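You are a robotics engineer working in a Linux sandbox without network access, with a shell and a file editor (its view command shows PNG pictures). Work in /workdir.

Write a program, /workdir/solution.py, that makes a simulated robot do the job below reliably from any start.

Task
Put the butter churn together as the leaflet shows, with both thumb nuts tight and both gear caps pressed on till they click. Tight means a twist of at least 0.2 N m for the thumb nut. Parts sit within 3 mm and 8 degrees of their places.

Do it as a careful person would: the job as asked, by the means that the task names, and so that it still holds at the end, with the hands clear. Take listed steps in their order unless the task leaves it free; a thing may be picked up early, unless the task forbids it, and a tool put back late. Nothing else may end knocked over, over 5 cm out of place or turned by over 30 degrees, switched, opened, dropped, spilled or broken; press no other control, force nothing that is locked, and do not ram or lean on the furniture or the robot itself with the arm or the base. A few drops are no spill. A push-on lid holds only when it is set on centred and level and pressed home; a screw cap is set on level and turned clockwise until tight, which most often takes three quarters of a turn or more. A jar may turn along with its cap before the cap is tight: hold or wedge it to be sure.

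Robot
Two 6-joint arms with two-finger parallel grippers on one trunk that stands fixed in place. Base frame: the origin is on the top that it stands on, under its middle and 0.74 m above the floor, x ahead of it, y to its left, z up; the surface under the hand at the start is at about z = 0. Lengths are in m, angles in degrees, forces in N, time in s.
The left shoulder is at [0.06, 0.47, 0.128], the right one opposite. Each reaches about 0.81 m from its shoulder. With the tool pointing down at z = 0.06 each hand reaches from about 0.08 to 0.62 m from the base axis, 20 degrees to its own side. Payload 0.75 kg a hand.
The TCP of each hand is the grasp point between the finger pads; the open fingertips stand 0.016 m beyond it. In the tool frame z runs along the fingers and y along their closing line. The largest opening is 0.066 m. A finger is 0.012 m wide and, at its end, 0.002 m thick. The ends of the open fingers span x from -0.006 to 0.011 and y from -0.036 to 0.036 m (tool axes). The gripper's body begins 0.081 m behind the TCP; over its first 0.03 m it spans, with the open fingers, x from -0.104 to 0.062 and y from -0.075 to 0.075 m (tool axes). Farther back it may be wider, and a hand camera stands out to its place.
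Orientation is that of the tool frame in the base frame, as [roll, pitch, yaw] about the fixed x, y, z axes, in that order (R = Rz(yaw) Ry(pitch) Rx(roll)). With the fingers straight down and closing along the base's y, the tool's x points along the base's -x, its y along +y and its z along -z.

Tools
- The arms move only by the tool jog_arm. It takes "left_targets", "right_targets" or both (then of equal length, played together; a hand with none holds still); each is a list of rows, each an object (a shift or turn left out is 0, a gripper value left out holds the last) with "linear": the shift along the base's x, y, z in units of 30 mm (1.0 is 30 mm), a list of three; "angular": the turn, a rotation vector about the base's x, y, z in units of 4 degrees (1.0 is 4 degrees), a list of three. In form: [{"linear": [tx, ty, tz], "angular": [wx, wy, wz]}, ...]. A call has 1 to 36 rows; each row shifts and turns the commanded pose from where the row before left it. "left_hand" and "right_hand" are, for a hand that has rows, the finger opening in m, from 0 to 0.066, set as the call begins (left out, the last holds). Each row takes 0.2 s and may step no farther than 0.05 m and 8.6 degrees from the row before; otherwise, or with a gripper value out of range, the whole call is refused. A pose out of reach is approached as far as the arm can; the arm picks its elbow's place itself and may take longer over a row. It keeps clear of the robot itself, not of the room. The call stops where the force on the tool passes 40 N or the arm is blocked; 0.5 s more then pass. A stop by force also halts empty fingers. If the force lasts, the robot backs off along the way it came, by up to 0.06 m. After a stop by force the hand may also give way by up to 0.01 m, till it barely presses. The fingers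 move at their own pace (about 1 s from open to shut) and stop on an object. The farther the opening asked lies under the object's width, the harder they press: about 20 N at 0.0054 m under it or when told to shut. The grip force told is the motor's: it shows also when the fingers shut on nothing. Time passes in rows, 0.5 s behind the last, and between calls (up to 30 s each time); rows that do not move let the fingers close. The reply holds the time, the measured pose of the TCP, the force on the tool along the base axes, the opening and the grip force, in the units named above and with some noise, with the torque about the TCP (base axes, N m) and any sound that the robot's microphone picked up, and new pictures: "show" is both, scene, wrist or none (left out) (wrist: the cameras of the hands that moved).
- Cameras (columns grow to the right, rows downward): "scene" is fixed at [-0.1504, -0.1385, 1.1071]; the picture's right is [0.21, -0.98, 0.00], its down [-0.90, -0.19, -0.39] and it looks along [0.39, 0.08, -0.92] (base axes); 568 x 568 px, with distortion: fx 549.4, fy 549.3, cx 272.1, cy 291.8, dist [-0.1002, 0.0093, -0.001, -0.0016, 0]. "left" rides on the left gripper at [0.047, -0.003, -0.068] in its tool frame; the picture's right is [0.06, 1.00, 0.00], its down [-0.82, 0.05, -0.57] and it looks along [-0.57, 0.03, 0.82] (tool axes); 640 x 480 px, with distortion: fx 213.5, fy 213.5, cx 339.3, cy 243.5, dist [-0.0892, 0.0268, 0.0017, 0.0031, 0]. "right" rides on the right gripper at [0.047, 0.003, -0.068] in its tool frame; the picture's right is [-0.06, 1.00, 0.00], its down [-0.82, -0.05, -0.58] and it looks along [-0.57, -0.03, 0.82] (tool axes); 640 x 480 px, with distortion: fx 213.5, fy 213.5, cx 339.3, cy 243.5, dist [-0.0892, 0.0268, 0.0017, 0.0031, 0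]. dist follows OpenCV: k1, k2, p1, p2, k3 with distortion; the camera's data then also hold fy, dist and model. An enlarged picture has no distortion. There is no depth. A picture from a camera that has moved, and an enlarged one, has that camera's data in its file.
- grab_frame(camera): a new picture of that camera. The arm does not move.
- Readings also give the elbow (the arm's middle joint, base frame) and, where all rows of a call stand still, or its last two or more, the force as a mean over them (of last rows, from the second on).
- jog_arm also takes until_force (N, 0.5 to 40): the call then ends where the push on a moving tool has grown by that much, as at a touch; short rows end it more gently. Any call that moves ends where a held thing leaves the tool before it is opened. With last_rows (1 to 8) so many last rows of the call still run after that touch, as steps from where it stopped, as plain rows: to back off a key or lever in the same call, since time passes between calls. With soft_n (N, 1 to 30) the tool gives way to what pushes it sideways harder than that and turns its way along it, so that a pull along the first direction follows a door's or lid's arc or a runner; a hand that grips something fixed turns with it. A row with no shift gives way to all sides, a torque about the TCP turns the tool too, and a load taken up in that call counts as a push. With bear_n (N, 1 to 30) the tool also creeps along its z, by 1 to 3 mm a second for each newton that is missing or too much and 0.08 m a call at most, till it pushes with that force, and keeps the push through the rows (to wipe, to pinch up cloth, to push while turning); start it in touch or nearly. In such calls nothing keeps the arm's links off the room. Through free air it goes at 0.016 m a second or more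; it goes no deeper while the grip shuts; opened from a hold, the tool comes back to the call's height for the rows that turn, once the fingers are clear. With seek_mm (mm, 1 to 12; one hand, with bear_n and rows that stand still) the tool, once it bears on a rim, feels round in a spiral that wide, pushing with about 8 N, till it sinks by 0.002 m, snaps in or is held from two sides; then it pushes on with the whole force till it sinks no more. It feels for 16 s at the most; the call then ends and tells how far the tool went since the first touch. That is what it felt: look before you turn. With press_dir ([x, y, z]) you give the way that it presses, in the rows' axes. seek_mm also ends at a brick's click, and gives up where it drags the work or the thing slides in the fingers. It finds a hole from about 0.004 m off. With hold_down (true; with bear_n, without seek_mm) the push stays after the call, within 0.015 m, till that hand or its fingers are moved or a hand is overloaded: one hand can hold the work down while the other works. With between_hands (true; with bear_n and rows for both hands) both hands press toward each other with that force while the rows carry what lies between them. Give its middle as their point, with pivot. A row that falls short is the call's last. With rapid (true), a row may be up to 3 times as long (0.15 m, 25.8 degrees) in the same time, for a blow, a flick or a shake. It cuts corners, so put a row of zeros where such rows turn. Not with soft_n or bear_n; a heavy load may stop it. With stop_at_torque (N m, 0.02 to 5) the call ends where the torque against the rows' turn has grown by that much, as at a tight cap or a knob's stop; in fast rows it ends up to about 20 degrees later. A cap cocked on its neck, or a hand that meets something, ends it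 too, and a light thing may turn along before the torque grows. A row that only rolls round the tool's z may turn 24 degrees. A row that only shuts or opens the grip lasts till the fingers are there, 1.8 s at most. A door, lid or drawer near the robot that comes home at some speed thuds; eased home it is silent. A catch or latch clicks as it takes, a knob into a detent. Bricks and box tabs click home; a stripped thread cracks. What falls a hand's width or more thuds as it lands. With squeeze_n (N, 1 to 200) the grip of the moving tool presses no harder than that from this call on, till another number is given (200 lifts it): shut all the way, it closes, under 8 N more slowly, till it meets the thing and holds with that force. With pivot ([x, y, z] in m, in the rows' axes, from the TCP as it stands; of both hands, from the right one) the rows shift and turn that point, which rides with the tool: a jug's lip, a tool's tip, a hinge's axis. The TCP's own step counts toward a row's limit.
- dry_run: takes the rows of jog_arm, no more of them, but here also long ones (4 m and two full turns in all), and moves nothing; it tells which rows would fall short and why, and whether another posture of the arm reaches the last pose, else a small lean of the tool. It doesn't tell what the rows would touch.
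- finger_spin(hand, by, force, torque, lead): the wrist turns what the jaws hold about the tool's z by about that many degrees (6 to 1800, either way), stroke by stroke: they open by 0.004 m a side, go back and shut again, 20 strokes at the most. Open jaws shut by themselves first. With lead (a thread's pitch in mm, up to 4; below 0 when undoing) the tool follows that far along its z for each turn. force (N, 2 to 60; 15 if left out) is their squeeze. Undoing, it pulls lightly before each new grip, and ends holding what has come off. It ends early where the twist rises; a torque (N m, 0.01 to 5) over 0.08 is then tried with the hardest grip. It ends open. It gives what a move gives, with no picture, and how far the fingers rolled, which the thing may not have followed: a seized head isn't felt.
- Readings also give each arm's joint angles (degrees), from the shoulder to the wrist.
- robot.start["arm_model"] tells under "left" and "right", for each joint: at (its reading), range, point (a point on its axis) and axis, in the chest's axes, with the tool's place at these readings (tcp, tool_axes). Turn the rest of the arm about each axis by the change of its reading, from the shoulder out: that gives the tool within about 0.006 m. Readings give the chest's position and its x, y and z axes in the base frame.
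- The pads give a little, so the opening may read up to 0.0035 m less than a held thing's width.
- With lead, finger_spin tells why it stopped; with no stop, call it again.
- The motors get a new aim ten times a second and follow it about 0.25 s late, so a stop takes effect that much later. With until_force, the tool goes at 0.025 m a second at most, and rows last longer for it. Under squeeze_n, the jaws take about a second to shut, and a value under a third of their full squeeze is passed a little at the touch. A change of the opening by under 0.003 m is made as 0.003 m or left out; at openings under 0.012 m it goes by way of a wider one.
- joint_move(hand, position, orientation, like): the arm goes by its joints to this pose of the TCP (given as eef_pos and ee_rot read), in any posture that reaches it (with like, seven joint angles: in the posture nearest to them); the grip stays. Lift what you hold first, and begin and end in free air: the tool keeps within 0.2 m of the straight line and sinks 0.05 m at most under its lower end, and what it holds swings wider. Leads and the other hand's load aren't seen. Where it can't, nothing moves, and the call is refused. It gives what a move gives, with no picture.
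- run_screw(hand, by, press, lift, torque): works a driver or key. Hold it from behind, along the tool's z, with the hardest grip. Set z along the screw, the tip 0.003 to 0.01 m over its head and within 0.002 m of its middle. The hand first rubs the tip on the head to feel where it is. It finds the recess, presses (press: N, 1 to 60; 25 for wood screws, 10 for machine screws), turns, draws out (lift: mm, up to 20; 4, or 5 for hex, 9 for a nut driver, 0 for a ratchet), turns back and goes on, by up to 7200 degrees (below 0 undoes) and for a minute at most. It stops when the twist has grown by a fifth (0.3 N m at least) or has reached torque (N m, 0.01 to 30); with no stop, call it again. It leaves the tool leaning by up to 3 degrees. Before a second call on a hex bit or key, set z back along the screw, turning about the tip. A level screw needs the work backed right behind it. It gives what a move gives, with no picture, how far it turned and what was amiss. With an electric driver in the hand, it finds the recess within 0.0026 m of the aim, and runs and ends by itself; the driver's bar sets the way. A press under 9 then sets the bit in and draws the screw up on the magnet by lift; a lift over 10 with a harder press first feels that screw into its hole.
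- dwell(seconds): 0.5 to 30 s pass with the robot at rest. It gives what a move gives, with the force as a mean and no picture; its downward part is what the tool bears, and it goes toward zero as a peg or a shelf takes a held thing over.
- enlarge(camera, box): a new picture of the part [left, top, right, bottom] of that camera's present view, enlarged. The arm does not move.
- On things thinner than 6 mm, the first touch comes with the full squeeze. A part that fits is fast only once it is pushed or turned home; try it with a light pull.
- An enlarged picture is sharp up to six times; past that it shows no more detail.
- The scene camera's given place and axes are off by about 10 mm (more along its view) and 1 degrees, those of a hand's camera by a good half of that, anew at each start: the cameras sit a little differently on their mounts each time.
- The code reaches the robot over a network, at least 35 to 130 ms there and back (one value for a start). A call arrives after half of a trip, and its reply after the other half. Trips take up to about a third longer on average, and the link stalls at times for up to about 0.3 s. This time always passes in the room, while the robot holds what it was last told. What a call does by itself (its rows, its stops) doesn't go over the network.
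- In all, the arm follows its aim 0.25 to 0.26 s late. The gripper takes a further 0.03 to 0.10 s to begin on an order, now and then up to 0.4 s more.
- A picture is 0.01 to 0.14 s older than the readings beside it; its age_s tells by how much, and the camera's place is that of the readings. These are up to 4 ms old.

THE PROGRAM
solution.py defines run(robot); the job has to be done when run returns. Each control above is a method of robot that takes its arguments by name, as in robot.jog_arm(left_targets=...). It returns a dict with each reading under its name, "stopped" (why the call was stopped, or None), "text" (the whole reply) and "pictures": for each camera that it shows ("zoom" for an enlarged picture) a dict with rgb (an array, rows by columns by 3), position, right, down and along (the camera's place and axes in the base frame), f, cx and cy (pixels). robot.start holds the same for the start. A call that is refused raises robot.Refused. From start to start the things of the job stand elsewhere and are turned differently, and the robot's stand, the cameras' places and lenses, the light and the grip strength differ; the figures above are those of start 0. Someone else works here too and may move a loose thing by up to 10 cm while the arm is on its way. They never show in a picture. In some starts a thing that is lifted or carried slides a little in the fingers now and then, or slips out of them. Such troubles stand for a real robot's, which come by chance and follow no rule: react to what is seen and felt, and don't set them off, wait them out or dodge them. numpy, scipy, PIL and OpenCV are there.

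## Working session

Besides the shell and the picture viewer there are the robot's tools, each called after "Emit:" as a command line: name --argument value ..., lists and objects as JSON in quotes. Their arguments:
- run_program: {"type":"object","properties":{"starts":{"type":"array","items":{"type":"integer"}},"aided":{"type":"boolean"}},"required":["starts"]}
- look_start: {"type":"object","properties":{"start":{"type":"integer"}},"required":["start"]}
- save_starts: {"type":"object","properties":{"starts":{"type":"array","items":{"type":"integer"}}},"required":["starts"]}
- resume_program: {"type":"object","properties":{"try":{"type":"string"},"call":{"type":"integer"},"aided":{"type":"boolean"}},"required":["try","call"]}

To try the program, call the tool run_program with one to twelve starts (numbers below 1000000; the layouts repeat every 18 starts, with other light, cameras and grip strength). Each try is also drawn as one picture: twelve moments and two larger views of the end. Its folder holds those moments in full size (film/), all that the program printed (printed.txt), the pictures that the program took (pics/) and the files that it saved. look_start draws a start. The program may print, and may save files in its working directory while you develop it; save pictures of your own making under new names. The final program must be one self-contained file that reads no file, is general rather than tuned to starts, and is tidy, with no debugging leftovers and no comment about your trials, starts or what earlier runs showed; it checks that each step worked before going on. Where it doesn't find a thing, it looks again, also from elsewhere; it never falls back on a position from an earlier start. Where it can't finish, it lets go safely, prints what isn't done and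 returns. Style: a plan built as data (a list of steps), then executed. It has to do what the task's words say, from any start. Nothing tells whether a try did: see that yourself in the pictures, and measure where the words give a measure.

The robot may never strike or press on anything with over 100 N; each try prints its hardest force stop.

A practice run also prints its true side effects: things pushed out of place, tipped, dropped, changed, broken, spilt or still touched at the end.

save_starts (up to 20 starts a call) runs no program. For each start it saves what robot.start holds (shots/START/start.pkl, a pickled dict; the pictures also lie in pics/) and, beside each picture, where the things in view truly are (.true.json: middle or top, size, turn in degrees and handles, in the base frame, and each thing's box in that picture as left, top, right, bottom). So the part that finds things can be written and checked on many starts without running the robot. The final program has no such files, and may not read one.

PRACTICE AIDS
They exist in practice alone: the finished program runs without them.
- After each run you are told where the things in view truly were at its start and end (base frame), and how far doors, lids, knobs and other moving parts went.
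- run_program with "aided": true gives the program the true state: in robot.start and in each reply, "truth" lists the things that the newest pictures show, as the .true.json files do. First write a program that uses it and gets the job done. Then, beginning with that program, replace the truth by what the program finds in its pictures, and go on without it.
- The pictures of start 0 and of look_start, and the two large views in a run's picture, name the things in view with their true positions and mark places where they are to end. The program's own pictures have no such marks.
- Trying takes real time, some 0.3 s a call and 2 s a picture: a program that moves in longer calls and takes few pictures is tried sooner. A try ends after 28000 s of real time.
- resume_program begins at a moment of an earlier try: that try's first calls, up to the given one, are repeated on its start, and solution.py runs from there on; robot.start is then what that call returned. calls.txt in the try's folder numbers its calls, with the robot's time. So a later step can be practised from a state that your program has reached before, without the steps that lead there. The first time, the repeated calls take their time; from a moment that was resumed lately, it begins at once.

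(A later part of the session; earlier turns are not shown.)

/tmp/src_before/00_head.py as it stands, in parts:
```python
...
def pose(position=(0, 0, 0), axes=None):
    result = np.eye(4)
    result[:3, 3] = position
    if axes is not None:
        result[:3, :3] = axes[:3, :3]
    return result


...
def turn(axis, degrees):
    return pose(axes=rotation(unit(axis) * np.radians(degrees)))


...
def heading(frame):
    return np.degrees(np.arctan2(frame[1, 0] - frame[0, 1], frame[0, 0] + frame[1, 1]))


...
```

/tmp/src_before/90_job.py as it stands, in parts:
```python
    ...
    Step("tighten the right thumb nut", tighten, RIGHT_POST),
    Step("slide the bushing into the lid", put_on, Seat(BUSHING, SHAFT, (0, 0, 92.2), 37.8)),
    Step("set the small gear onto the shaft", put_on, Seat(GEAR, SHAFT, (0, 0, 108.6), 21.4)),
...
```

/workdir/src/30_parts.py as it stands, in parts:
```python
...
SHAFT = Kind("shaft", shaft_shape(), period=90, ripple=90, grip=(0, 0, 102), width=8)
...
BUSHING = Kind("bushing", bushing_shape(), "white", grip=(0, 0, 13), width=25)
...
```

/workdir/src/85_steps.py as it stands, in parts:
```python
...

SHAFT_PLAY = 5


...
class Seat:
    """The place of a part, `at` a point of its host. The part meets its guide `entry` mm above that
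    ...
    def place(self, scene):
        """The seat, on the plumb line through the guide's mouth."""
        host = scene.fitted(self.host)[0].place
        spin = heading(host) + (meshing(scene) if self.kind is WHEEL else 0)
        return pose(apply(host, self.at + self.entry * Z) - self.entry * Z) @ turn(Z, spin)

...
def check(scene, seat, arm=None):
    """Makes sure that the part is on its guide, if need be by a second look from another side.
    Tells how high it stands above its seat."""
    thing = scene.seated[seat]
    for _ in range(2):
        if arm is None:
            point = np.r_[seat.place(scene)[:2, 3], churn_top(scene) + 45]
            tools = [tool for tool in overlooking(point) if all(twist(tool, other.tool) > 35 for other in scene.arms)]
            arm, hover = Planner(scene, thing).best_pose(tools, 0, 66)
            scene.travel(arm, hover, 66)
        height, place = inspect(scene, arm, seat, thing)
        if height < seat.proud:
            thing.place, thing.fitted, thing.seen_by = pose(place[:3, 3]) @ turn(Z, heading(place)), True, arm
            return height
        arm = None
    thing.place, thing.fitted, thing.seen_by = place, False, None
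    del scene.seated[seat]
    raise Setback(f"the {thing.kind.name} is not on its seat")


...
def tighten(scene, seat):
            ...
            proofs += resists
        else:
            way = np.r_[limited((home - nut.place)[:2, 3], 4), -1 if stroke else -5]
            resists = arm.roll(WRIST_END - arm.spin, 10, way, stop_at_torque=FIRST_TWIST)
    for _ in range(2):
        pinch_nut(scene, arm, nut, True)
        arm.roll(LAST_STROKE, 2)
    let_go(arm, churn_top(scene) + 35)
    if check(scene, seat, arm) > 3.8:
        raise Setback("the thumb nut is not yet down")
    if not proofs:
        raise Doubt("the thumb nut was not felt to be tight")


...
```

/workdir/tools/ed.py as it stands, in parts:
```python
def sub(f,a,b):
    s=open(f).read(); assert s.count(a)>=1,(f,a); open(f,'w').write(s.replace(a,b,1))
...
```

```bash
cd /workdir; grep -n "bushing" runs/032_start23/log.txt | cut -c1-220 | tail -30; grep -n "INSPECT\|CHECKPOINT" runs/032_start23/log.txt | cut -c1-200 | tail -16
```

```text
233:[936 1049s] STEP 9 slide the bushing into the lid
234:[936 1049s]   WAY bushing [310. 224.  21.] left cost 9.1 jaws 41 pick az -43 slant 15 slack 23 | end az -45 slant 10 slack 18 at [295.  -1. 116.] 1.0s
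235:[942 1068s]   loose bushing s=0.75 n=232 d= [ 0.4  1.  -0.6  3.9  2.5 -3. ] mid [310.7 224.9  19.7] yaw -1 tilt 0  TRUE [308. 225.  20.] foot 12 yaw -160 tilt 0 [hing:0.75  nut:0.50 gear:0.16] 4.9s
236:[942 1068s]   WAY bushing [311. 225.  20.] left cost 8.6 jaws 41 pick az -45 slant 10 slack 29 | end az -45 slant 10 slack 18 at [295.  -1. 116.] 1.0s
239:[955 1086s]   load bushing s=0.70 n=99 d= [ 0.  -0.6  0.9 -0.   0.2 -0. ] mid [311.  224.6  19.5] yaw -0 tilt 0 open 23.8 grip 32.9 TRUE [308. 225.  20.] foot 12 yaw -160 tilt 0 [hing:0.70] 0.1s
240:[958 1091s]   load bushing s=0.61 n=100 d= [-0.   0.1 -0.2  0.2  0.1  0. ] mid [297.8  -4.6 190.5] yaw 14 tilt 1 open 23.8 grip 33.0 TRUE [294.  -6. 190.] foot 182 yaw -146 tilt 1 [hing:0.61] 0.1s
243:[964 1097s]   load bushing s=0.58 n=98 d= [ 0.   0.  -0.1  0.2 -0.  -0. ] mid [298.7  -3.4 180.7] yaw 15 tilt 1 open 23.8 grip 33.4 TRUE [295.  -4. 181.] foot 173 yaw -145 tilt 1 [hing:0.58] 0.1s
248:[996 1123s]   fit fitted bushing s=0.81 n=207 d= [-0.5 -0.2  5.   0.1  1.7 -1.4] at [296.    1.6 122.7] yaw 13 tilt 1.7
249:[996 1123s]   INSPECT bushing height 5.0 miss [-0.4 -0.3  5. ] TRUE [293.   0. 130.] foot 122 yaw -146 tilt 2 TRUE [293.   1.  72.] foot 0 yaw -93 tilt 0
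251:[996 1123s] ## done: slide the bushing into the lid
230:[936 1049s]   INSPECT thumb nut height 1.7 miss [-0.2 -0.2  1.7] TRUE [289. -79. 133.] foot 126 yaw -34 tilt 0 TRUE [293.  -1.  72.] foot 0 yaw -93 tilt 0
231:[936 1049s] CHECKPOINT 8 call 936
249:[996 1123s]   INSPECT bushing height 5.0 miss [-0.4 -0.3  5. ] TRUE [293.   0. 130.] foot 122 yaw -146 tilt 2 TRUE [293.   1.  72.] foot 0 yaw -93 tilt 0
250:[996 1123s] CHECKPOINT 9 call 996
270:[1070 1192s]   INSPECT small gear height 0.4 miss [ 1.  -0.8  0.4] TRUE [293.   1. 140.] foot 134 yaw -91 tilt 1 TRUE [293.   1.  72.] foot 0 yaw -93 tilt 0
271:[1070 1192s] CHECKPOINT 10 call 1070
290:[1135 1267s]   INSPECT crank wheel height -0.8 miss [ 1.   0.7 -0.8] TRUE [348.  -3. 158.] foot 135 yaw -93 tilt 0 TRUE [293.   1.  72.] foot 0 yaw -93 tilt 0
291:[1135 1267s] CHECKPOINT 11 call 1135
310:[1194 1365s]   INSPECT gear cap height 0.5 miss [-0.1  0.1  0.5] TRUE [293.   1. 155.] foot 148 yaw 1 tilt 0 TRUE [293.   1.  72.] foot 0 yaw -93 tilt 0
311:[1194 1365s] CHECKPOINT 12 call 1194
320:[1227 1406s]   INSPECT gear cap height 0.5 miss [-0.1  0.   0.5] TRUE [293.   1. 155.] foot 148 yaw 1 tilt 0 TRUE [293.   1.  72.] foot 0 yaw -93 tilt 0
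321:[1227 1406s] CHECKPOINT 13 call 1227
339:[1275 1474s]   INSPECT gear cap height 1.5 miss [ 0.4 -0.2  1.5] TRUE [348.  -3. 156.] foot 149 yaw -16 tilt 0 TRUE [293.   1.  72.] foot 0 yaw -93 tilt 0
340:[1275 1474s] CHECKPOINT 14 call 1275
349:[1301 1509s]   INSPECT gear cap height 0.2 miss [ 0.3 -0.1  0.2] TRUE [348.  -3. 155.] foot 148 yaw -16 tilt 0 TRUE [293.   1.  72.] foot 0 yaw -93 tilt 0
350:[1301 1509s] CHECKPOINT 15 call 1301
```

```bash
cd /workdir; cat tools/lg.sh; tools/lg.sh 032 23 965 1000 230; cat dev/watch.py | head -120
```

```text
#!/bin/bash
# lg.sh RUN START from to [width]
awk -v a=$3 -v b=$4 '{n=substr($1,2)+0; if (n>=a && n<=b) print}' /workdir/runs/$1_start$2/log.txt | sed -E 's/  +/ /g; s/\[ /[/g; s/ \]/]/g; s/\[( ?[a-z]+:[0-9.]+ ?)+\] [0-9.]+s//' | grep -v CHECKP | cut -c1-${5:-190}
[970 1102s] approach 41.8 in 6: off [0.2 0.4 42.7] F [0.1 1.2 -1.3] rot [0.1 0.1 0.6] open 23.8
[975 1106s] sink 33.8 True in 5: off [0.4 -0.3 34.1] F [2. -5. 0.5] rot [0.1 0. -0.4] open 23.8 behind 0.6
[988 1116s] sink -1.5 False in 13: off [-0.4 -1.1 2.7] F [1.3 -5.5 5.9] rot [-0.7 -0.5 -0.] open 23.8 behind 11.2
[996 1123s] fit churn churn s=0.47 n=574 d= [-1.3 -0.6 0.5 -0.1 0.1 -0.1] at [296.7 2.2 -1.2] yaw -93 tilt 0.1
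[996 1123s] fit fitted bushing s=0.81 n=207 d= [-0.5 -0.2 5. 0.1 1.7 -1.4] at [296. 1.6 122.7] yaw 13 tilt 1.7
[996 1123s] INSPECT bushing height 5.0 miss [-0.4 -0.3 5.] TRUE [293. 0. 130.] foot 122 yaw -146 tilt 2 TRUE [293. 1. 72.] foot 0 yaw -93 tilt 0
[996 1123s] ## done: slide the bushing into the lid
[996 1123s] STEP 10 set the small gear onto the shaft
def _wrap(name,after,before=None):
    f=globals()[name]
    def g(*a,**k):
        if before: before(*a,**k)
        t=time.process_time(); r=f(*a,**k); after(r,time.process_time()-t,*a,**k); return r
    globals()[name]=g
def _nm(shape): return next((k.name for k in KINDS.values() if k.shape is shape),'churn')
Dev.fits=[]
def _bf(r,t,views,shape,guesses,prior,reach,screens=(),reaches=None):
    who=sys._getframe(2).f_code.co_name
    if who!='find_pose': Dev.fits.append((r,views,shape,screens,guesses[0]))
    if who in ('measure_churn','measure_fitted','pinch_nut','find_stand'):
        who=who.replace('measure_','')
        log(f'  fit {who} {_nm(shape)} s={r.score:.2f} n={r.count:.0f} d=',(difference(guesses[0],r.place)*DEG).round(1),'at',r.place[:3,3].round(1),f'yaw {heading(r.place):.0f} tilt {angle_between(r.place[:3,2],Z):.1f}')
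        for v in views[:3]: snap(f'{who} {_nm(shape)}',v,[(shape,r.place)],screens)
_wrap('best_fit',_bf)
_wrap('find_pose',lambda r,t,views,kind,guesses,reach,screens: Dev.fits.append((r,views,kind.shape,screens,guesses[0])))
_wrap('square_up',lambda r,t,scene,arm: log('  SQUARE load yaw %.1f'%wrapped(heading(arm.tool@arm.load.grip)-heading(scene.things[0].place),90),'F',arm.force),lambda scene,arm: log('  square? shaft %.1f load %.1f'%tuple(wrapped(heading(p)-heading(scene.things[0].place),90) for p in (scene.fitted(SHAFT)[0].place,arm.tool@arm.load.grip))))
def truth_of(kind,point):
    c=[t for t in Dev.truth or [] if NAMES.get(t['name']) is kind]
    if not c: return ''
    t=min(c,key=lambda t:np.linalg.norm(1e3*np.array(t['centre'])-point)); return f"TRUE {(1e3*np.array(t['centre'])).round()} foot {1e3*t['foot_top_z'][0]:.0f} yaw {t['yaw']:.0f} tilt {t['tilt']}"
def _guard(name,report):
    f=globals()[name]
    def g(*a,**k):
        Dev.fits=[]; t=time.process_time()
        try: return f(*a,**k)
        finally:
            if Dev.fits: report(time.process_time()-t,*a,**k)
    globals()[name]=g
def _best(kind,tag,t,more=''):
    own=[f for f in Dev.fits if f[2] is kind.shape]; r,views,shape,screens,_=max(own,key=lambda f:merit(f[0])); mid=apply(r.place,kind.middle)
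    rest=' '.join(f'{_nm(f[2])[-4:]}:{f[0].score:.2f}' for f in Dev.fits)
    log(f'  {tag} {kind.name} s={r.score:.2f} n={r.count:.0f} d=',(difference(own[0][4],r.place)*DEG).round(1),'mid',mid.round(1),f'yaw {heading(r.place):.0f} tilt {angle_between(r.place[:3,2],Z):.0f}',more,truth_of(kind,mid),f'[{rest}] {t:.1f}s')
    for v in views: snap(f'{tag} {kind.name}',v,[(shape,r.place)],screens)
_guard('measure_loose',lambda t,scene,arm,thing,base:_best(thing.kind,'loose',t))
_guard('measure_load',lambda t,arm:arm.load and _best(arm.load.kind,'load',t,f'open {arm.opening:.1f} grip {Dev.last[arm.name+"_grip_force"]}'))
def state(arm,goal): return 'off',(arm.tool[:3,3]-goal[:3,3]).round(1),'F',arm.force,'rot',(np.degrees(rotation_vector(arm.tool[:3,:3]@goal[:3,:3].T))).round(1),'open %.1f'%arm.opening
def way_text(w,thing):
    if w.arm is None: return 'none'
    t=thing.place@inverse(w.grip); e=w.end@inverse(w.grip)
    return f'{"" if w.direct else "FERRY "}{w.arm.name} cost {w.cost:.1f} jaws {w.jaws:.0f} pick az {heading(t@turn(Y,180)):.0f} slant {slant(t):.0f} slack {w.arm.slack(t):.0f} | end az {heading(e@turn(Y,180)):.0f} slant {slant(e):.0f} slack {w.arm.slack(e):.0f} at {w.end[:3,3].round()}'
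def _meth(cls,name,after):
    f=getattr(cls,name)
    def g(s,*a,**k):
        n=Dev.calls; t=time.process_time(); r=f(s,*a,**k); Dev.dt=time.process_time()-t; after(s,r,Dev.calls-n,*a,**k); return r
    setattr(cls,name,g)
_meth(Planner,'plan',lambda s,r,n,seat: log('  WAY',s.kind.name,s.thing.middle.round(),way_text(r,s.thing),'%.1fs'%Dev.dt))
_meth(Descent,'approach',lambda s,r,n,h,w: log(f'  approach {h:.1f} in {n}:',*state(s.arm,s.goal)))
_meth(Descent,'sink',lambda s,r,n,h,*a,**k: log(f'  sink {h:.1f} {r} in {n}:',*state(s.arm,s.goal),'behind %.1f'%s.behind))
_meth(Descent,'wiggle',lambda s,r,n,p,d: log(f'  WIGGLE {d}:',*state(s.arm,s.goal),'behind %.1f'%s.behind))
_meth(Descent,'step',lambda s,r,n,d,*a: getattr(Dev,'verbose',0) and log(f'     {d:.1f}',*state(s.arm,s.goal),'behind %.1f'%s.behind))
_meth(Arm,'settle',lambda s,r,n,goal,w: log(f'  settle in {n}:',*state(s,goal)))
_meth(Arm,'roll',lambda s,r,n,deg,*a,**k: deg>0 and log(f'  stroke {deg:.0f} asked {k.get("stop_at_torque")} stopped {r} spin {s.spin:.0f} F',s.force,'T',Dev.last[s.name+'_wrist_torque'],'open %.1f'%s.opening,Dev.last[s.name+"_grip_force"],truth_of(NUT,s.tool[:3,3])))
_meth(Arm,'hold',lambda s,r,n,rows,**k: 'bear_n' in k and log('  bear',k['bear_n'],s.tool[:3,3].round(1),'F',s.force))
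_wrap('inspect',lambda r,t,scene,arm,seat,thing: log(f'  INSPECT {thing.kind.name} height {r[0]:.1f} miss',(r[1][:3,3]-seat.place(scene)[:3,3]).round(1),truth_of(thing.kind,thing.middle),truth_of(STAND,thing.middle)))
_wrap('locate_camera',lambda r,t,arm: log('  fingers',arm.name,round(arm.mount_score,2)))
_wrap('calibrate',lambda r,t,arms,views: log('  calib %.2f'%r[1],[a.offsets.round(1) for a in arms],'%.0fs'%t))
def _st(r,t,scene,views,wanted):
    log('  things',' | '.join(f'{th.kind.name[-5:]} {th.middle.round()}' for th in scene.things),'%.0fs'%t)
    if START>=0:
        q=r[0][0].cues; c=r[0][0]; im=np.dstack([q['blue']+q['white'],q['green']+q['white']+q['brass']*.7,q['red']+q['white']+q['brass']])+q['wood'][...,None]*.5; im=np.clip(im*255,0,255).astype(np.uint8)
        for th in scene.things: cv2.circle(im,tuple(int(x) for x in ((th.middle[:2]-c.low)/c.pitch)[::-1]),int(th.kind.radius/2)+4,(0,255,255),1)
        cv2.imwrite(f'chart{scene.surveys}.png',im[::-1,::-1])
def _st0(scene,views,wanted):
    if START>=0: Packer(open(f'survey{scene.surveys}.pkl','wb')).dump((scene,[(copy_view(v)) for v in views],wanted))
def copy_view(v): return v
_wrap('study',_st,_st0)
def _action(i,step):
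    f=step.action
    def g(scene,seat):
        log(f'STEP {i} {step.words}'); f(scene,seat)
        if START>=0: checkpoint(scene,str(i))
    step.action=g
for _i,_s in enumerate(PLAN): _action(_i,_s)
def print(*a):
    log('##',*a)
    if a[0].startswith('not done'): Dev.nd=getattr(Dev,'nd',0)+1
    if not a[0].startswith('done') and getattr(Dev,'nd',0)<2: _print(f'{Dev.clock:.0f}s',*a)
NAMES['churn stand']=STAND
```

```bash
cd /workdir; python3 - <<'E'
exec(open('/workdir/tools/ed.py').read())
f='src/85_steps.py'
sub(f,"SHAFT_PLAY = 5\n","SHAFT_PLAY, SEEMS_DOWN = 5, 3.8\n")
sub(f,'''    Tells how high it stands above its seat."""
    thing = scene.seated[seat]
''','''    Tells whether it is all the way down."""
    thing = scene.seated[seat]
''')
sub(f,'''            thing.place, thing.fitted, thing.seen_by = pose(place[:3, 3]) @ turn(Z, heading(place)), True, arm
            return height
''','''            down = height < SEEMS_DOWN
            thing.place = pose(place[:3, 3] - down * height * Z) @ turn(Z, heading(place))
            thing.fitted, thing.seen_by = True, arm
            return down
''')
sub(f,"    if check(scene, seat, arm) > 3.8:\n","    if not check(scene, seat, arm):\n")
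sub('src/90_job.py',"Seat(BUSHING, SHAFT, (0, 0, 92.2), 37.8))","Seat(BUSHING, SHAFT, (0, 0, 92.2), 37.8, proud=6))")
E
grep -n '.\{121,\}' src/*.py; grep -n "check(" src/*.py dev/*.py; cat tools/build.py; cat dev/full.py; cat dev/harness.py | head -80
```

```text
src/85_steps.py:141:def check(scene, seat, arm=None):
src/85_steps.py:166:        return check(scene, seat)
src/85_steps.py:179:    check(scene, seat, arm)
src/85_steps.py:193:        check(scene, seat, arm)
src/85_steps.py:247:    if not check(scene, seat, arm):
src/85_steps.py:269:    check(scene, seat, arm)
import sys,glob
parts=[open(f).read() for f in sorted(glob.glob('/workdir/src/*.py'))]
for f in sys.argv[1:]: parts.append('\n\n'+open(f).read())
open('/workdir/solution.py','w').write(''.join(parts))
compile(''.join(parts),'solution.py','exec'); print('built',sum(p.count('\n') for p in parts),'lines')
_run=run
def run(robot):
    import traceback
    try: _run(Proxy(robot))
    except Exception as e: log(traceback.format_exc()); _print('CRASH',repr(e))
    _print('end',Dev.clock,'s',Dev.calls,'calls')
import pickle, os, sys, time
np.set_printoptions(precision=2,suppress=True,linewidth=200)
START=int(os.getcwd().split('start')[-1].split('_')[0]) if 'start' in os.getcwd() else -1
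DEG=np.array([1,1,1,57.3,57.3,57.3])
class Dev: calls=0; clock=0; n=0; truth={}; shots=[]; base=0
_log=open('log.txt','w',buffering=1) if START>=0 else sys.stdout
_print=print
def log(*a): _print(f'[{Dev.calls} {Dev.clock:.0f}s]',*a,file=_log)
class Proxy:
    def __init__(s,robot): s.r=robot; s.start=robot.start; s.Refused=robot.Refused; s.seen(robot.start)
    def seen(s,r):
        if 'clock' in r: Dev.clock=r['clock']
        if 'left_grip_force' in r: Dev.last=r
        if r.get('truth'): Dev.truth=r['truth']
    def __getattr__(s,name):
        def call(**k):
            Dev.calls+=1; r=getattr(s.r,name)(**k); s.seen(r)
            extra=[l for l in r['text'].split('\n') if not l.startswith(('clock','left_','right_','chest','truth')) and 'allow a turn' not in l and 'stops so far' not in l and l]
            if 'torque grew' not in (r['stopped'] or '') and (r['stopped'] or (extra and name not in ('enlarge','grab_frame','dry_run'))): log('  >>',name,r['stopped'],' | '.join(extra)[:200])
            return r
        return call
def draw(view,items,screens=(),k=1):
    im=np.ascontiguousarray(view.image.rgb[...,::-1]).copy()
    for j,(shape,place) in enumerate(items):
        t=Trace(view,shape,place,screens,limit=400)
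        for p,c in zip(t.pixels,t.contour): cv2.circle(im,tuple((p*16).astype(int).tolist()),14,[(0,255,0),(255,0,255),(255,255,0)][j%3] if c else (0,255,255),-1,cv2.LINE_AA,4)
    return im
def snap(tag,view,items=(),screens=()):
    if START<0: return
    os.makedirs('dbg',exist_ok=True); Dev.n+=1; im=draw(view,items,screens); name=f'{Dev.n:03d}_{Dev.calls}_{tag}'.replace(' ','-')
    cv2.putText(im,name,(3,18),0,0.6,(0,0,0),3); cv2.putText(im,name,(3,18),0,0.6,(255,255,255),1); cv2.imwrite(f'dbg/{name}.jpg',im)
    pic=dict(png=cv2.imencode('.png',view.image.rgb)[1],f=view.focal[0],fy=view.focal[1],cx=view.centre[0],cy=view.centre[1],dist=view.distortion)
    arm=getattr(view,'arm',None)
    pickle.dump(dict(tag=tag,pic=pic,frame=view.frame,tool=getattr(view,'tool',None),opening=arm.opening if arm else None,places=[p for _,p in items]),open(f'dbg/{name}.pkl','wb'))
def scene_snap(robot,tag,point,radius=60):
    v=View(robot.start['pictures']['scene']) if 'scene' in robot.start.get('pictures',{}) else View(robot.grab_frame(camera='scene')['pictures']['scene'])
    c=v.project(point); h=max(radius*v.scale(point),45); c=np.clip(c,h,567-h)
    snap(tag,View(robot.enlarge(camera='scene',box=np.r_[c-h,c+h].astype(int).tolist())['pictures']['zoom']))
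SEATS=[s.seat for s in PLAN]; FULL=list(PLAN)
KINDS={k.name:k for k in list(globals().values()) if isinstance(k,Kind)}
class Packer(pickle.Pickler):
    def persistent_id(s,o):
        if isinstance(o,Kind): return 'K'+o.name
        if isinstance(o,Proxy): return 'R'
        if isinstance(o,Seat): return 'S%d'%SEATS.index(o)
        if isinstance(o,type) and o.__name__ in globals() and globals()[o.__name__] is o and o.__module__==Thing.__module__: return 'C'+o.__name__
def checkpoint(scene,tag):
    Packer(open(f'state_{tag}.pkl','wb')).dump((scene,Dev.calls)); log('CHECKPOINT',tag,'call',Dev.calls)
def restore(robot,path):
    class U(pickle.Unpickler):
        def persistent_load(s,k): return robot if k=='R' else KINDS[k[1:]] if k[0]=='K' else SEATS[int(k[1:])] if k[0]=='S' else globals()[k[1:]]
    scene,Dev.calls=U(open(path,"rb")).load()
    return scene
NAMES={'dasher shaft':SHAFT,'churn paddle':PADDLE,'paddle spacer':SPACER,'churn lid':LID,'thumb nut':NUT,'shaft bushing':BUSHING,'crank wheel':WHEEL,'small gear':GEAR,'gear cap':CAP}
def true_place(t): return shift(*(1e3*np.array(t['centre'][:2])),1e3*t['foot_top_z'][0])@turn(Z,t['yaw'])
```

```bash
cd /workdir; cat src/72_search.py src/75_ways.py src/50_calibrate.py
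```

```text
# ---------------------------------------------------------------- searching the table

LOOKOUTS = ((280, 620, 15), (300, 470, 0), (190, 310, 0), (330, 290, 45), (350, 100, -10), (200, 90, -50),
            (250, 260, -80))
LEFT_LIMIT = 535
HUES = {  # redness and blueness as compared with the table's, and their spread
    "red": (1.09, 0.05, 0.3), "green": (-0.85, -0.43, 0.3), "blue": (-0.46, 0.75, 0.25), "brass": (0.02, -0.5, 0.18),
    "white": (-0.14, 0.28, 0.1), "table": (0.03, 0.02, 0.13), "drab": (0.03, 0.02, 0.35),
}


def look_around(scene):
    """A round of pictures from both hands; each round is taken from somewhat other places."""
    dx, dy = polar(25 * (scene.surveys > 0), 137.5 * scene.surveys)
    swivel = 15 * ((scene.surveys + 1) % 3 - 1)
    scene.surveys += 1
    views = []
    for arm in scene.arms:
        scene.park(arm)
    for arm, side in zip(scene.arms, (1, -1)):
        for x, y, azimuth in LOOKOUTS:
            if arm.mount_score < 0.85:
                locate_camera(arm)
            scene.travel(arm, upright((x + dx, min(side * y + dy, LEFT_LIMIT), 255), side * azimuth + swivel), 66)
            views.append(arm.survey_picture())
    return views


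def tones(scene, views):
    """For each view an image of redness, blueness and brightness, as compared with the table's."""
    sides = [place[1, 3] for place in scene.boards.values()]
    table = Map((100, min(sides) - 150), (460, max(sides) + 150), 8)
    bare = scene.ground(np.dstack([table.points, table.points[..., :1]])) == 0
    images = [tone(view) for view in views]
    samples = {arm: [] for arm in scene.arms}
    for view, image in zip(views, images):
        flat, seen = table.sample(view, image, 0)
        samples[view.arm].append(flat[seen & bare])
    medians = {arm: np.median(np.vstack(found), 0) for arm, found in samples.items()}
    return [image - medians[view.arm] for view, image in zip(views, images)]


class Chart(Map):
    """What a round of pictures shows at one height, seen from above: how much each spot has each
    hue and, as "wood", how much it stands out from its ground."""

    def __init__(self, scene, views, images, low, high, height):
        super().__init__(low, high, 2)
        self.height = height
        self.ground = scene.ground(np.dstack([self.points, self.points[..., :1]])).astype(np.float32)
        plain = cv2.morphologyEx(self.ground, cv2.MORPH_GRADIENT, np.ones((9, 9))) == 0
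        self.cues, total = dict.fromkeys([*HUES, "wood"], 0), 0.02
        for view, image in zip(views, images):
            flat, seen = self.sample(view, image, height)
            redness, blueness, light = np.moveaxis(flat, 2, 0)
            aslant = np.sum((self.points - view.eye[:2]) ** 2, 2, dtype=np.float32) / (view.eye[2] - height) ** 2
            weight = seen / (1 + aslant) ** 3
            total += weight
            for hue, (red, blue, spread) in HUES.items():
                self.cues[hue] += weight * np.exp(-((redness - red) ** 2 + (blueness - blue) ** 2) / (2 * spread ** 2))
            board = self.ground == BOARD_HEIGHT
            for region in (seen & board, seen & ~board):
                light = light - region * (np.median(light[region]) if region.any() else 0)
            level = cv2.medianBlur(np.clip(128 + 100 * light * seen, 0, 255).astype(np.uint8), 35) / 100 - 1.28
            self.cues["wood"] += weight * np.where(plain, np.clip(np.abs(light - level) / 0.22 - 0.25, 0, 1), 0.15)
        self.cues = {name: np.float32(cue / total) for name, cue in self.cues.items()}
        self.cues["foreign"], dyed = (np.float32(1 - 0.02 / total - self.cues[hue]) for hue in ("table", "drab"))
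        self.cues["brass"] += 0.4 * self.cues["white"]
        busy = ((dyed > 0.5) | (self.cues["wood"] > 0.5) & (self.ground == 0)) & ~on_feet(scene.arms, self.points, 15)
        self.cloth = np.uint8(busy)
        for operation, size in ((cv2.MORPH_CLOSE, 13), (cv2.MORPH_OPEN, 21)):
            disc = cv2.getStructuringElement(cv2.MORPH_ELLIPSE, (size, size))
            self.cloth = cv2.morphologyEx(self.cloth, operation, disc)

    def match(self, cue, shape, reach):
        """How much more of the cue lies where the shape is 1 than where it is -1, for each spot."""
        stencil = self.stencil(shape, reach)
        stencil = np.where(stencil > 0, 1 / np.sum(stencil > 0), stencil / np.sum(stencil < 0))
        return cv2.filter2D(self.cues[cue], -1, stencil, borderType=cv2.BORDER_CONSTANT)

    def hints(self, kind):
        """Score, middle and turn of the spots that look like a part of that kind."""
        lying = [turn(Z, spin) @ turn(Y, 90) for spin in range(0, 180, 9)]
        turns = {PADDLE: spins(kind), SHAFT: lying}.get(kind, [np.eye(4)])

        def outline(axes, points):
            below = np.c_[points.reshape(-1, 2), np.full(points[..., 0].size, -100)]
            inside = kind.shape.hides(apply(inverse(axes), below) + kind.middle, 1e6 * axes[2, :3])
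            inside = inside.reshape(points.shape[:2])
            away = cv2.distanceTransform(np.uint8(~inside), cv2.DIST_L2, 3) * self.pitch
            return inside - 1.0 * ((away > 5) & (away < 16))

        scores = np.array([self.match(kind.hue, partial(outline, axes), int(kind.size) + 16) for axes in turns])
        best = scores.max(0)
        cells = np.argwhere((best == cv2.dilate(best, np.ones((13, 13)))) & (best > 0.1))
        on_ground = self.ground + (5 if kind is SHAFT else kind.height / 2)
        heights = on_ground if self.height < 20 else np.full_like(best, self.height)
        return [(best[i, j], np.r_[self.points[i, j], heights[i, j]], turns[scores[:, i, j].argmax()])
                for i, j in cells]


def nearest_views(views, point, count=3):
    seeing = [view for view in views if view.shows(np.array([point]))[0]] or views
    return sorted(seeing, key=lambda view: np.linalg.norm(view.eye - point))[:count]


def votes(view, shape, place, shifts):
    """How well the shape's edges lie on the picture's, for each shift in a grid of them."""
    trace = Trace(view, shape, place, limit=120)
    if len(trace.points) < 8:
        return np.zeros(shifts.shape[:2])
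    layers = np.array(view.image.edge_layers(3)) * view.free[::3, ::3]
    pixels = np.float32(view.project(apply(place, trace.points)[:, None, None] + shifts) / 3)
    return sum(weight * cv2.remap(layers[direction], grid, None, cv2.INTER_LINEAR)
               for weight, direction, grid in zip(trace.weight, trace.directions, pixels))


def find_stand(scene, views):
    """The stand is looked for round its last place or, at first, between the boards."""
    middle = pose(np.mean([place[:3, 3] for place in scene.boards.values()], 0)) @ turn(Z, -90)
    if not scene.fitted():
        scene.things.insert(0, Thing(STAND, middle, fitted=True))
    last, shape = scene.fitted(STAND)[0].place, churn_shape(scene)
    near, guesses = nearest_views(views, last[:3, 3], 6), [last @ turn(Z, spin) for spin in range(-40, 41, 4)]
    shifts = np.pad(Map((-128, -128), (129, 129), 4).points, ((0, 0), (0, 0), (0, 1)))
    scores = np.array([sum(votes(view, shape, guess, shifts) for view in near) for guess in guesses])
    best = np.unravel_index(np.argsort(-scores, None)[:8], scores.shape)
    starts = [pose(shifts[i, j]) @ guesses[spin] for spin, i, j in zip(*best)]
    found = best_fit(near[:5], shape, starts, firmness(15, 1, 0.1, 5), 0, reaches=(10, 6, 4, 3, 2))
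    if found.score < 0.25:
        raise Lost("the stand is not to be seen")
    move_churn(scene, found.place)


def find_leaflet(chart):
    """The place of the middle of the leaflet's foot."""
    def foot(spin, points):
        ahead, aside = np.moveaxis(points @ turn(Z, spin)[:2, :2], -1, 0)
        behind, before = (ahead > 4) & (ahead < 40), (ahead < -4) & (ahead > -40)
        within, beside = np.abs(aside) < 205, np.abs(np.abs(aside) - 270) < 50
        return (behind & within) - 1.0 * (before & within | behind & beside)

    turns = range(-15, 16, 3)
    scores = np.array([chart.match("foreign", partial(foot, spin), 330) for spin in turns])
    scores *= chart.points[..., 0] > 400
    spin, *cell = np.unravel_index(scores.argmax(), scores.shape)
    return shift(*chart.points[tuple(cell)] - [4, 0]) @ turn(Z, turns[spin])


def out_of_bounds(scene, leaflet, points):
    """Which points lie on the robot's feet or behind the leaflet's foot."""
    ahead, aside, _ = apply(inverse(leaflet), points).T
    return (ahead > 0) & (np.abs(aside) < 260) | on_feet(scene.arms, points, 5)


def find_clutter(scene, chart, leaflet):
    """Balls for the leaflet and for other large things that have no part in the job."""
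    heights = np.minimum(3 * chart.pitch * cv2.distanceTransform(chart.cloth, cv2.DIST_L2, 3), 55)[::5, ::5]
    points = np.dstack([chart.points[::5, ::5], heights - 5])[heights > 0]
    keep = ~out_of_bounds(scene, leaflet, points)
    for thing in scene.things:
        keep &= np.linalg.norm((points - thing.middle)[:, :2], axis=1) > thing.kind.size + 25
    return np.vstack([placed(leaflet, LEAFLET_BALLS), np.c_[points[keep], np.full(keep.sum(), 5)]])


def find_parts(scene, views, charts, leaflet, wanted):
    """Puts a thing into the scene for each of the kinds, at its likeliest spot."""
    stand = scene.fitted(STAND)[0]
    cloth = cv2.blur(np.float32(charts[0].cloth), (35, 35))

    def explains(other, kind, middle):
        similar = kind.hue in (other.kind.hue, "wood") or {kind, other.kind} <= {*LOOKALIKES, WHEEL}
        reach = 8 if other.fitted and middle[2] > 20 else other.kind.radius + 8
        return similar and np.linalg.norm(other.middle - middle) < reach

    def credit(kind, score, middle):
        taken = any(explains(other, kind, middle) for other in scene.things)
        bearing = kind is BUSHING and middle[2] < 110 and np.linalg.norm((middle - stand.middle)[:2]) < 62
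        if taken or bearing or out_of_bounds(scene, leaflet, middle):
            return 0
        cell = tuple(np.clip((middle[:2] - charts[0].low) / charts[0].pitch, 0, np.array(cloth.shape) - 1).astype(int))
        amid_cloth = cloth[cell] ** 2 * (kind not in (LID, WHEEL) and middle[2] < 25)
        return score * 0.3 ** (scene.letdowns(kind, middle) + 3 * amid_cloth + (middle[2] > 25) / 3)

    def sightings(kind):
        hints = [hint for chart in (charts if kind.hue != "wood" else charts[:1]) for hint in chart.hints(kind)]
        if kind is SHAFT:
            hints.append((1, apply(scene.boards["dasher board"], (*HOLDER, HOLDER_FLOOR)) + kind.middle, np.eye(4)))
        rated = sorted(((credit(kind, *hint[:2]), *hint[1:]) for hint in hints), key=lambda hint: -hint[0])
        for rating, middle, axes in [hint for hint in rated[:7] if hint[0] > 0.05 * rated[0][0]]:
            turns = [axes, axes @ turn(Y, 180)] if axes[2, 2] < 0.5 else [axes] if kind is PADDLE else spins(kind)
            guesses = [pose(middle) @ axes @ pose(-kind.middle) for axes in turns]
            found = best_fit(nearest_views(views, middle), kind.shape, guesses, firmness(5, 3, 3, 6), 8, reaches=FAR)
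            yield np.log(found.score * rating + 1e-6), Thing(kind, found.place)

    def worth(choice):
        things = [thing for _, thing in choice if thing]
        clashes = sum(np.linalg.norm(a.middle - b.middle) < a.kind.radius + 4 for a, b in combinations(things, 2))
        return sum(value for value, _ in choice) - 100 * clashes

    for group in ((LID,), (WHEEL,), (CAP,), (SPACER,), LOOKALIKES, (SHAFT,), (PADDLE,)):
        seen = {kind: [*sightings(kind), (-20, None)] for kind in group if kind in wanted}
        choice = max(product(*(seen[kind] for kind in wanted if kind in group)), key=worth)
        scene.things += [thing for _, thing in choice if thing]


def study(scene, views, wanted):
    find_stand(scene, views)
    scene.things = [thing for thing in scene.things if thing.fitted or thing in scene.seated.values()]
    images = tones(scene, views)
    middle = scene.fitted(STAND)[0].middle[:2]
    charts = [Chart(scene, views, images, (10, -830), (640, 830), 15)]
    if scene.surveys > 1:
        for height in (32, 60, 85, 110, 135, 155):
            charts.append(Chart(scene, views, images, middle - 130, middle + 130, height))
    leaflet = find_leaflet(charts[0])
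    find_parts(scene, views, charts, leaflet, wanted)
    scene.clutter = find_clutter(scene, charts[0], leaflet)
    return charts, leaflet


def survey(scene, wanted):
    """Looks over the whole table for the boards, the stand, the leaflet and the wanted kinds of parts."""
    views = look_around(scene)
    boards, score = calibrate(scene.arms, views)
    if score < 0.4:
        raise Lost("the boards are not to be seen")
    scene.boards = boards
    study(scene, views, wanted)


# ---------------------------------------------------------------- choosing arm and grip

LEANS = (0, 10, -10, 20, -20, 30, -30, 40, -40, 50, -50, 60, -60, 75, -75, 90, -90, 110, -110, 135, -135)
STEEPEST = 56


@dataclass
class Way:
    """How a part is to be carried: `grip` is its pose in the tool frame, `end` where it is let go.
    That is its seat if the way is `direct`, or else a spot where it can be taken anew."""

    cost: float = np.inf
    arm: Arm = None
    grip: np.ndarray = None
    jaws: float = 0.0
    end: np.ndarray = None
    direct: bool = False


def slant(tool):
    return angle_between(tool[:3, 2], -Z)


def laid(kind, spot, axes):
    """The part with those axes, resting on that spot."""
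    x, y, _ = apply(axes, kind.middle)
    return pose(spot) @ shift(-x, -y, -apply(axes, kind.hull.corners)[:, 2].min()) @ axes


class Planner:
    """Weighs the ways to take a part and to put it somewhere."""

    def __init__(self, scene, thing):
        self.scene, self.thing, self.kind = scene, thing, thing.kind
        self.obstacles = scene.obstacles(thing)
        self.known = {}

    def strain(self, arm, tool, rise, jaws):
        """What it costs to come down to that pose from `rise` mm above: little where the arm is far
        from its limits and from all obstacles."""
        key = (arm.name, rise, jaws, *np.round(tool[:3] * [20, 20, 20, 1]).ravel())
            tools = tool, shift(z=rise) @ tool
            slack = min(map(arm.slack, tools))
            body = min(self.scene.body_room(arm, end, self.obstacles) for end in tools) if slack > 2 else 0
            tips = self.scene.room(fingers(round(jaws)), tool, self.obstacles) if body > 3 else -np.inf
            self.known[key] = np.inf if tips < -1.5 else (
                25 / (slack - 1.5) + 30 / (body - 2) + 3 / max(tips, 0.8) + 10 * max(0.8 - tips, 0)
                + np.abs(arm.angles(tool)[[3, 5]]) @ [1 / 60, 1 / 120] + (slant(tool) / 20) ** 2)

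    def best_pose(self, tools, rise, jaws):
        """The arm that gets to one of those poses most easily, and that pose."""
        options = [(self.strain(arm, tool, rise, jaws) + gap(arm.tool, tool) / 150, arm, tool)
                   for arm, tool in product(self.scene.arms, tools)]
        for cost, arm, tool in sorted(options, key=lambda option: option[0])[:20]:
            if cost < np.inf and arm.reaches(tool):
                return arm, tool
        raise Setback(f"no hand gets to the {self.kind.name}")

    def best_end(self, arm, grip, ends):
        """The cheapest of the ends, which come as cost, place and height of the approach."""
        back = inverse(grip)
        options = [(cost + self.strain(arm, end @ back, rise, self.kind.width + 8), end) for cost, end, rise in ends
                   if slant(end @ back) < STEEPEST or self.kind is SHAFT]
        return min(options, key=lambda option: option[0], default=(np.inf, None))

    def holds(self, start):
        """The tool poses that pinch the part in that place, each with a cost for how it leans against
        the part's axis. The fingertips are kept off the ground, and off what a tilted part leans on."""
        kind = self.kind
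        tips = np.vstack(finger_points(FINGER_EDGE[1:4], kind.width))
        tilted = start is self.thing.place and self.thing.tilt > 8
        offsets = [(0, 0), (3, 0), (-2, 0), (0, 2.5), (3, 2.5)] if tilted else [(0, 0)]
        for lean, azimuth, (along, up) in product(LEANS, kind.azimuths, offsets):
            point = kind.grip + (along + 3 * np.sin(np.radians(abs(lean))) * (abs(lean) < 60)) * Z
            point[2] = point[2] if abs(lean) <= 90 else kind.height - point[2]
            tool = start @ upright(point, azimuth, lean) @ pose(-PAD)
            if slant(tool) < STEEPEST and (abs(lean) > 45 or not along and not up):
                corners = apply(tool, tips)
                lift = max(up, 1.2 - np.min(corners[:, 2] - self.scene.ground(corners)))
                if lift < apply(start, point)[2] - corners[:, 2].min() - 2.3:
                    yield min(abs(lean) / 20, 3) ** 2 + 2 * (lean < 0) + abs(along) / 2 + up, shift(z=lift) @ tool

    def best_way(self, start, ends_for, limit=np.inf):
        """The cheapest way from that place to one of the ends that a grip allows."""
        scene, kind, best = self.scene, self.kind, Way(limit)
        own = placed(start, kind.balls)
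        holds = sorted(self.holds(start), key=lambda hold: hold[0] + (slant(hold[1]) / 20) ** 2)
        for (cost, tool), arm in product(holds, scene.arms):
            if start is self.thing.place:
                cost += 2 * (self.thing.seen_by not in (arm, None)) + scene.doubt(kind, arm, tool)
            if cost + (slant(tool) / 20) ** 2 + 3 > best.cost:
                continue
            strain, jaws = min((self.strain(arm, tool, 40, kind.width + play) + 30 / play, kind.width + play)
                               for play in (16, 9))
            clears = (scene.room(fingers(round(jaws)), shift(z=up) @ tool, own) > 0.8 for up in (0, 6, 14))
            if cost + strain + 2 < best.cost and all(clears):
                grip = inverse(tool) @ start
                last, end = self.best_end(arm, grip, ends_for(grip))
                total = cost + strain + last
                if total < best.cost and all(map(arm.reaches, (tool, shift(z=40) @ tool, end @ inverse(grip)))):
                    best = Way(total, arm, grip, jaws, end)
        return best

    def spots(self, seat):
        """Bare places on the table or a board, those best for a change of grip first."""
        scene, radius = self.scene, np.clip(self.kind.radius, self.kind.height / 2, 75)
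        sides = [place[1, 3] for place in scene.boards.values()]
        points = Map((120, min(sides) - 60), (420, max(sides) + 60), 15).points.reshape(-1, 2)
        points = np.c_[points, scene.ground(np.c_[points, 0 * points[:, 0]])]
        girth = self.obstacles[:, 3] + np.clip(self.obstacles[:, 2] - 30, 0, 100) * 0.4
        free = np.array([np.min(np.linalg.norm(self.obstacles[:, :2] - point[:2], axis=1) - girth) for point in points])

        def effort(place, extra):
            """How far an arm has to reach out to serve both each of the points and that place."""
            shoulders = np.array([arm.linkage.shoulder[:2] for arm in scene.arms])
            to_points = np.linalg.norm(points[:, None, :2] - shoulders, axis=2)
            to_place = np.linalg.norm(place[:2] - shoulders, axis=1) + extra
            return np.maximum(to_points, np.maximum(to_place, 520)).min(1)

        rating = (effort(self.thing.middle, 0) + 2 * effort(seat[:3, 3], 30)
                  - np.minimum(free - radius, 45) + 0.05 * np.linalg.norm(points - self.thing.middle, axis=1))
        rating[(free < radius + 14) | (points[:, 2] > BOARD_HEIGHT)] = np.inf
        while np.isfinite(rating.min()):
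            spot = points[rating.argmin()]
            rating[np.linalg.norm(points - spot, axis=1) < 40] = np.inf
            yield spot

    def rests(self, spot, seat):
        """How the part may wait on that spot, the best way first: turned as on its seat, or lying
        with its top toward the nearer shoulder, from where a hand can stand it up."""
        standing, lying = turn(Z, heading(seat)), swing(Z, self.scene.homeward(spot))
        if self.kind is SHAFT:
            return [lying]
        return [standing, lying] if self.thing.tilt > 35 else [standing]

    def ends_on(self, spot, rest, grip):
        """Ways to set the part down so that it comes to that rest; it may be tipped a little as it
        is let go, and turned otherwise."""
        kind, closing, lying = self.kind, inverse(grip)[:3, 1], rest[2, 2] < 0.5
        tips = (0, 14, -14) if lying and kind is not SHAFT else (0, 14, -14, 28, -28)
        for angle, tip in product((90, -90) if lying else (0,), tips):
            if slant(turn(closing, angle + tip) @ inverse(grip)) < STEEPEST:
                for spin in range(0, 360, 15):
                    settled = turn(Z, spin) @ turn(closing, angle)
                    askew = twist(settled, rest) if kind.period == 360 else angle_between(settled[:3, 2], rest[:3, 2])
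                    if askew < 40 or kind is SHAFT or not lying:
                        yield (tip / 10) ** 2 + (askew / 30) ** 2, laid(kind, spot, settled @ turn(closing, tip)), 30

    def ends_anyhow(self, spot, seat, grip):
        """Ways to be rid of the part on that spot: at a rest if the grip allows it, or else as it hangs."""
        for rest in self.rests(spot, seat):
            yield from self.ends_on(spot, rest, grip)
        for azimuth in range(0, 360, 30):
            yield 40, laid(self.kind, spot, pose(axes=upright(spot, azimuth) @ grip)), 30

    def plan(self, seat):
        """The best way to the seat, or to a rest from which the remainder is easier."""
        start, place = self.thing.place, seat.place(self.scene)
        best = self.best_way(start, lambda grip: seat.ends(place))
        best.direct, total = True, best.cost
        for spot in islice(self.spots(place), 4 if best.cost > 18 else 0):
            ends_for, remainder = lambda grip: seat.ends(place), 0
            for rest in self.rests(spot, place):
                onward = self.best_way(laid(self.kind, spot, rest), ends_for, total - remainder - 13)
                if not onward.arm:
                    break
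                ends_for, remainder = partial(self.ends_on, spot, rest), remainder + onward.cost + 8
                first = self.best_way(start, ends_for, total - remainder)
                if first.arm:
                    best, total = first, first.cost + remainder
        return best


# ---------------------------------------------------------------- calibration

class Map:
    """A grid over the table's top."""

    def __init__(self, low, high, pitch):
        self.low, self.pitch = np.array(low, float), pitch
        self.points = np.stack(np.meshgrid(*(np.arange(a, b, pitch) for a, b in zip(low, high)), indexing="ij"), -1)

    def sample(self, view, image, height):
        """The image laid out on the grid at that height, and where the view really shows it."""
        points = np.dstack([self.points, np.full(self.points.shape[:2], height)])
        pixels = view.project(points).astype(np.float32)
        ahead = unit(points - view.eye) @ view.frame[:3, 2] > 0.5
        free = cv2.remap(view.free, pixels, None, cv2.INTER_NEAREST) > 0
        return cv2.remap(image, pixels, None, cv2.INTER_LINEAR), ahead & free

    def stencil(self, shape, reach):
        """A function of x and y, sampled at this grid's pitch."""
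        steps = np.arange(-(reach // self.pitch), reach // self.pitch + 1) * self.pitch
        return shape(np.stack(np.meshgrid(steps, steps, indexing="ij"), -1)).astype(np.float32)


def fit_fingers(view, opening):
    """Where the fingers are in a view that has the camera's told place on the hand. They may be
    much nearer or farther than told."""
    edges = finger_edges(opening)
    sight = unit(FINGERTIP - view.eye)
    hits = [hit for along in range(-36, 37, 3) for hit in slide(view, edges, pose(along * sight), 24)]
    guesses = [place for _, place in sorted(hits, key=lambda hit: -hit[0])[:8]] + [np.eye(4)]
    return max((fit([view], edges, guess, firmness(8, 8, 3, 3), (24, 14, 9, 6, 4, 3, 2)) for guess in guesses),
               key=lambda found: found.score)


def locate_camera(arm):
    """Finds how the camera sits on the hand from its view of the fingers."""
    view = arm.picture(apply(arm.tool, (5, 0, 0)), 54)
    view.frame, view.screens = arm.told_mount, []
    found = fit_fingers(view, arm.opening)
    if found.score > arm.mount_score:
        arm.mount, arm.mount_score = inverse(found.place) @ arm.told_mount, found.score


def tone(view):
    """The view's redness, blueness and brightness."""
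    return np.log(view.image.blurred(0.6) + 8) @ np.float32([[1, 0, 1 / 3], [-1, -1, 1 / 3], [0, 1, 1 / 3]])


def table_tone(views):
    """The tone of the table, which fills most of the brighter half of a view."""
    shown = (tone(view)[view.free > 0] for view in views)
    return np.median([np.median(tones[tones[:, 2] > np.median(tones[:, 2])], 0) for tones in shown], 0)


def board_view(view, table):
    """The view with the boards, which are darker and redder than the table, in white on black. The
    red lid counts as hiding them."""
    redness, _, light = np.moveaxis(cv2.blur(tone(view), (3, 3)) - table, 2, 0)
    mask = np.uint8((light < -0.33) & (redness > -0.07 - 0.12 * light))
    mask = cv2.morphologyEx(cv2.morphologyEx(mask, cv2.MORPH_OPEN, np.ones((5, 5))), cv2.MORPH_CLOSE, np.ones((9, 9)))
    result = copy(view)
    result.image = Image(np.dstack([200 * mask] * 3))
    result.free = view.free * cv2.erode(np.uint8(redness < 0.7), np.ones((13, 13)))
    return result


def on_feet(arms, points, margin):
    feet = [(arm.linkage.shoulder, 100) for arm in arms] + [(0 * Z, 60)]
    return np.any([np.linalg.norm(points[..., :2] - foot[:2], axis=-1) < radius + margin for foot, radius in feet], 0)


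def guess_boards(arms, views):
    """The two boards' rough places: the dasher board is the one farther left."""
    table = Map((20, -760), (600, 600), 8)
    votes, looks = np.zeros((2, *table.points.shape[:2]), np.float32)
    for view in views:
        mask, seen = table.sample(view, view.image.rgb[..., 0], BOARD_HEIGHT)
        votes += seen * (mask / 100 - 1)
        looks += seen
    votes[on_feet(arms, table.points, 0)] = 0

    def square(spin, points):
        reach = np.abs(points @ turn(Z, spin)[:2, :2]).max(-1)
        return (reach < 120) - 1.0 * ((reach > 140) & (reach < 165))

    turns = range(-130, -49, 5)
    scores = np.array([cv2.filter2D(votes / (looks + 0.5), -1, table.stencil(partial(square, spin), 240),
                                    borderType=cv2.BORDER_CONSTANT) for spin in turns])
    places = []
    for _ in BOARDS:
        spin, *cell = np.unravel_index(scores.argmax(), scores.shape)
        middle = table.points[tuple(cell)]
        places.append(shift(*middle) @ turn(Z, turns[spin]))
        scores[:, np.linalg.norm(table.points - middle, axis=2) < 250] = -np.inf
    return dict(zip(BOARDS, sorted(places, key=lambda place: -place[1, 3])))


def calibrate(arms, views):
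    """Finds the offsets of both arms' joints together with the boards' places, so that the
    boards' edges fit in all views. Gives those places and how well the worse one fits."""
    tables = {arm: table_tone([view for view in views if view.arm is arm]) for arm in arms}
    masks = [board_view(view, tables[view.arm]) for view in views]
    guesses = guess_boards(arms, masks)
    spread = np.r_[[1.5, 0.7, 0.7, 3, 1.5, 3, 0.3, 0.3, 0.3, 0.15, 0.15, 0.15] * 2, [40, 40, 8] * 2]

    def arrange(values):
        for arm, own in zip(arms, values[:24].reshape(2, 12)):
            arm.offsets, arm.flange = own[:6], pose(own[6:9], rotation(np.radians(own[9:])))
        boards = [guess @ shift(x, y) @ turn(Z, spin)
                  for guess, (x, y, spin) in zip(guesses.values(), values[24:].reshape(2, 3))]
        return boards, [view.arm.true(view.reading) @ view.arm.mount for view in views]

    values = np.zeros(len(spread))
    for reach in (40, 40, 28, 20, 14, 14, 10, 10, 8, 8, 8, 7, 7, 7, 7, 7, 7, 6, 6, 5, 5, 4, 4, 3, 3, 2.5, 2.5):
        nudged = [arrange(values + step) for step in 1e-3 * np.eye(len(values))]
        boards, cameras = arrange(values)
        matrix, pull, scores = np.diag(spread ** -2.0), -values / spread ** 2, [[0], [0]]
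        for (i, view), (j, shape) in product(enumerate(masks if reach > 7 else views), enumerate(BOARDS.values())):
            view.frame = cameras[i]
            trace = Trace(view, shape, boards[j], limit=200)
            if len(trace.points) < 10:
                continue
            width = 0.4 * reach
            gaps, trust, best = trace.search(reach).pulls(boards[j], width)
            slopes = trace.jacobian(boards[j]) @ np.array(
                [difference(boards[j], cameras[i] @ inverse(c[i]) @ b[j]) * 1e3 for b, c in nudged]).T
            weighted = slopes.T * trace.weight * trace.contour * trust / (9 * width ** 2)
            matrix, pull = matrix + weighted @ slopes, pull + weighted @ gaps
            scores[j].extend(best[trace.contour])
        values += np.linalg.solve(matrix, pull)
    boards, _ = arrange(values)
    for view in views:
        view.arm.posed(view)
    return dict(zip(BOARDS, boards)), min(map(np.mean, scores))
```

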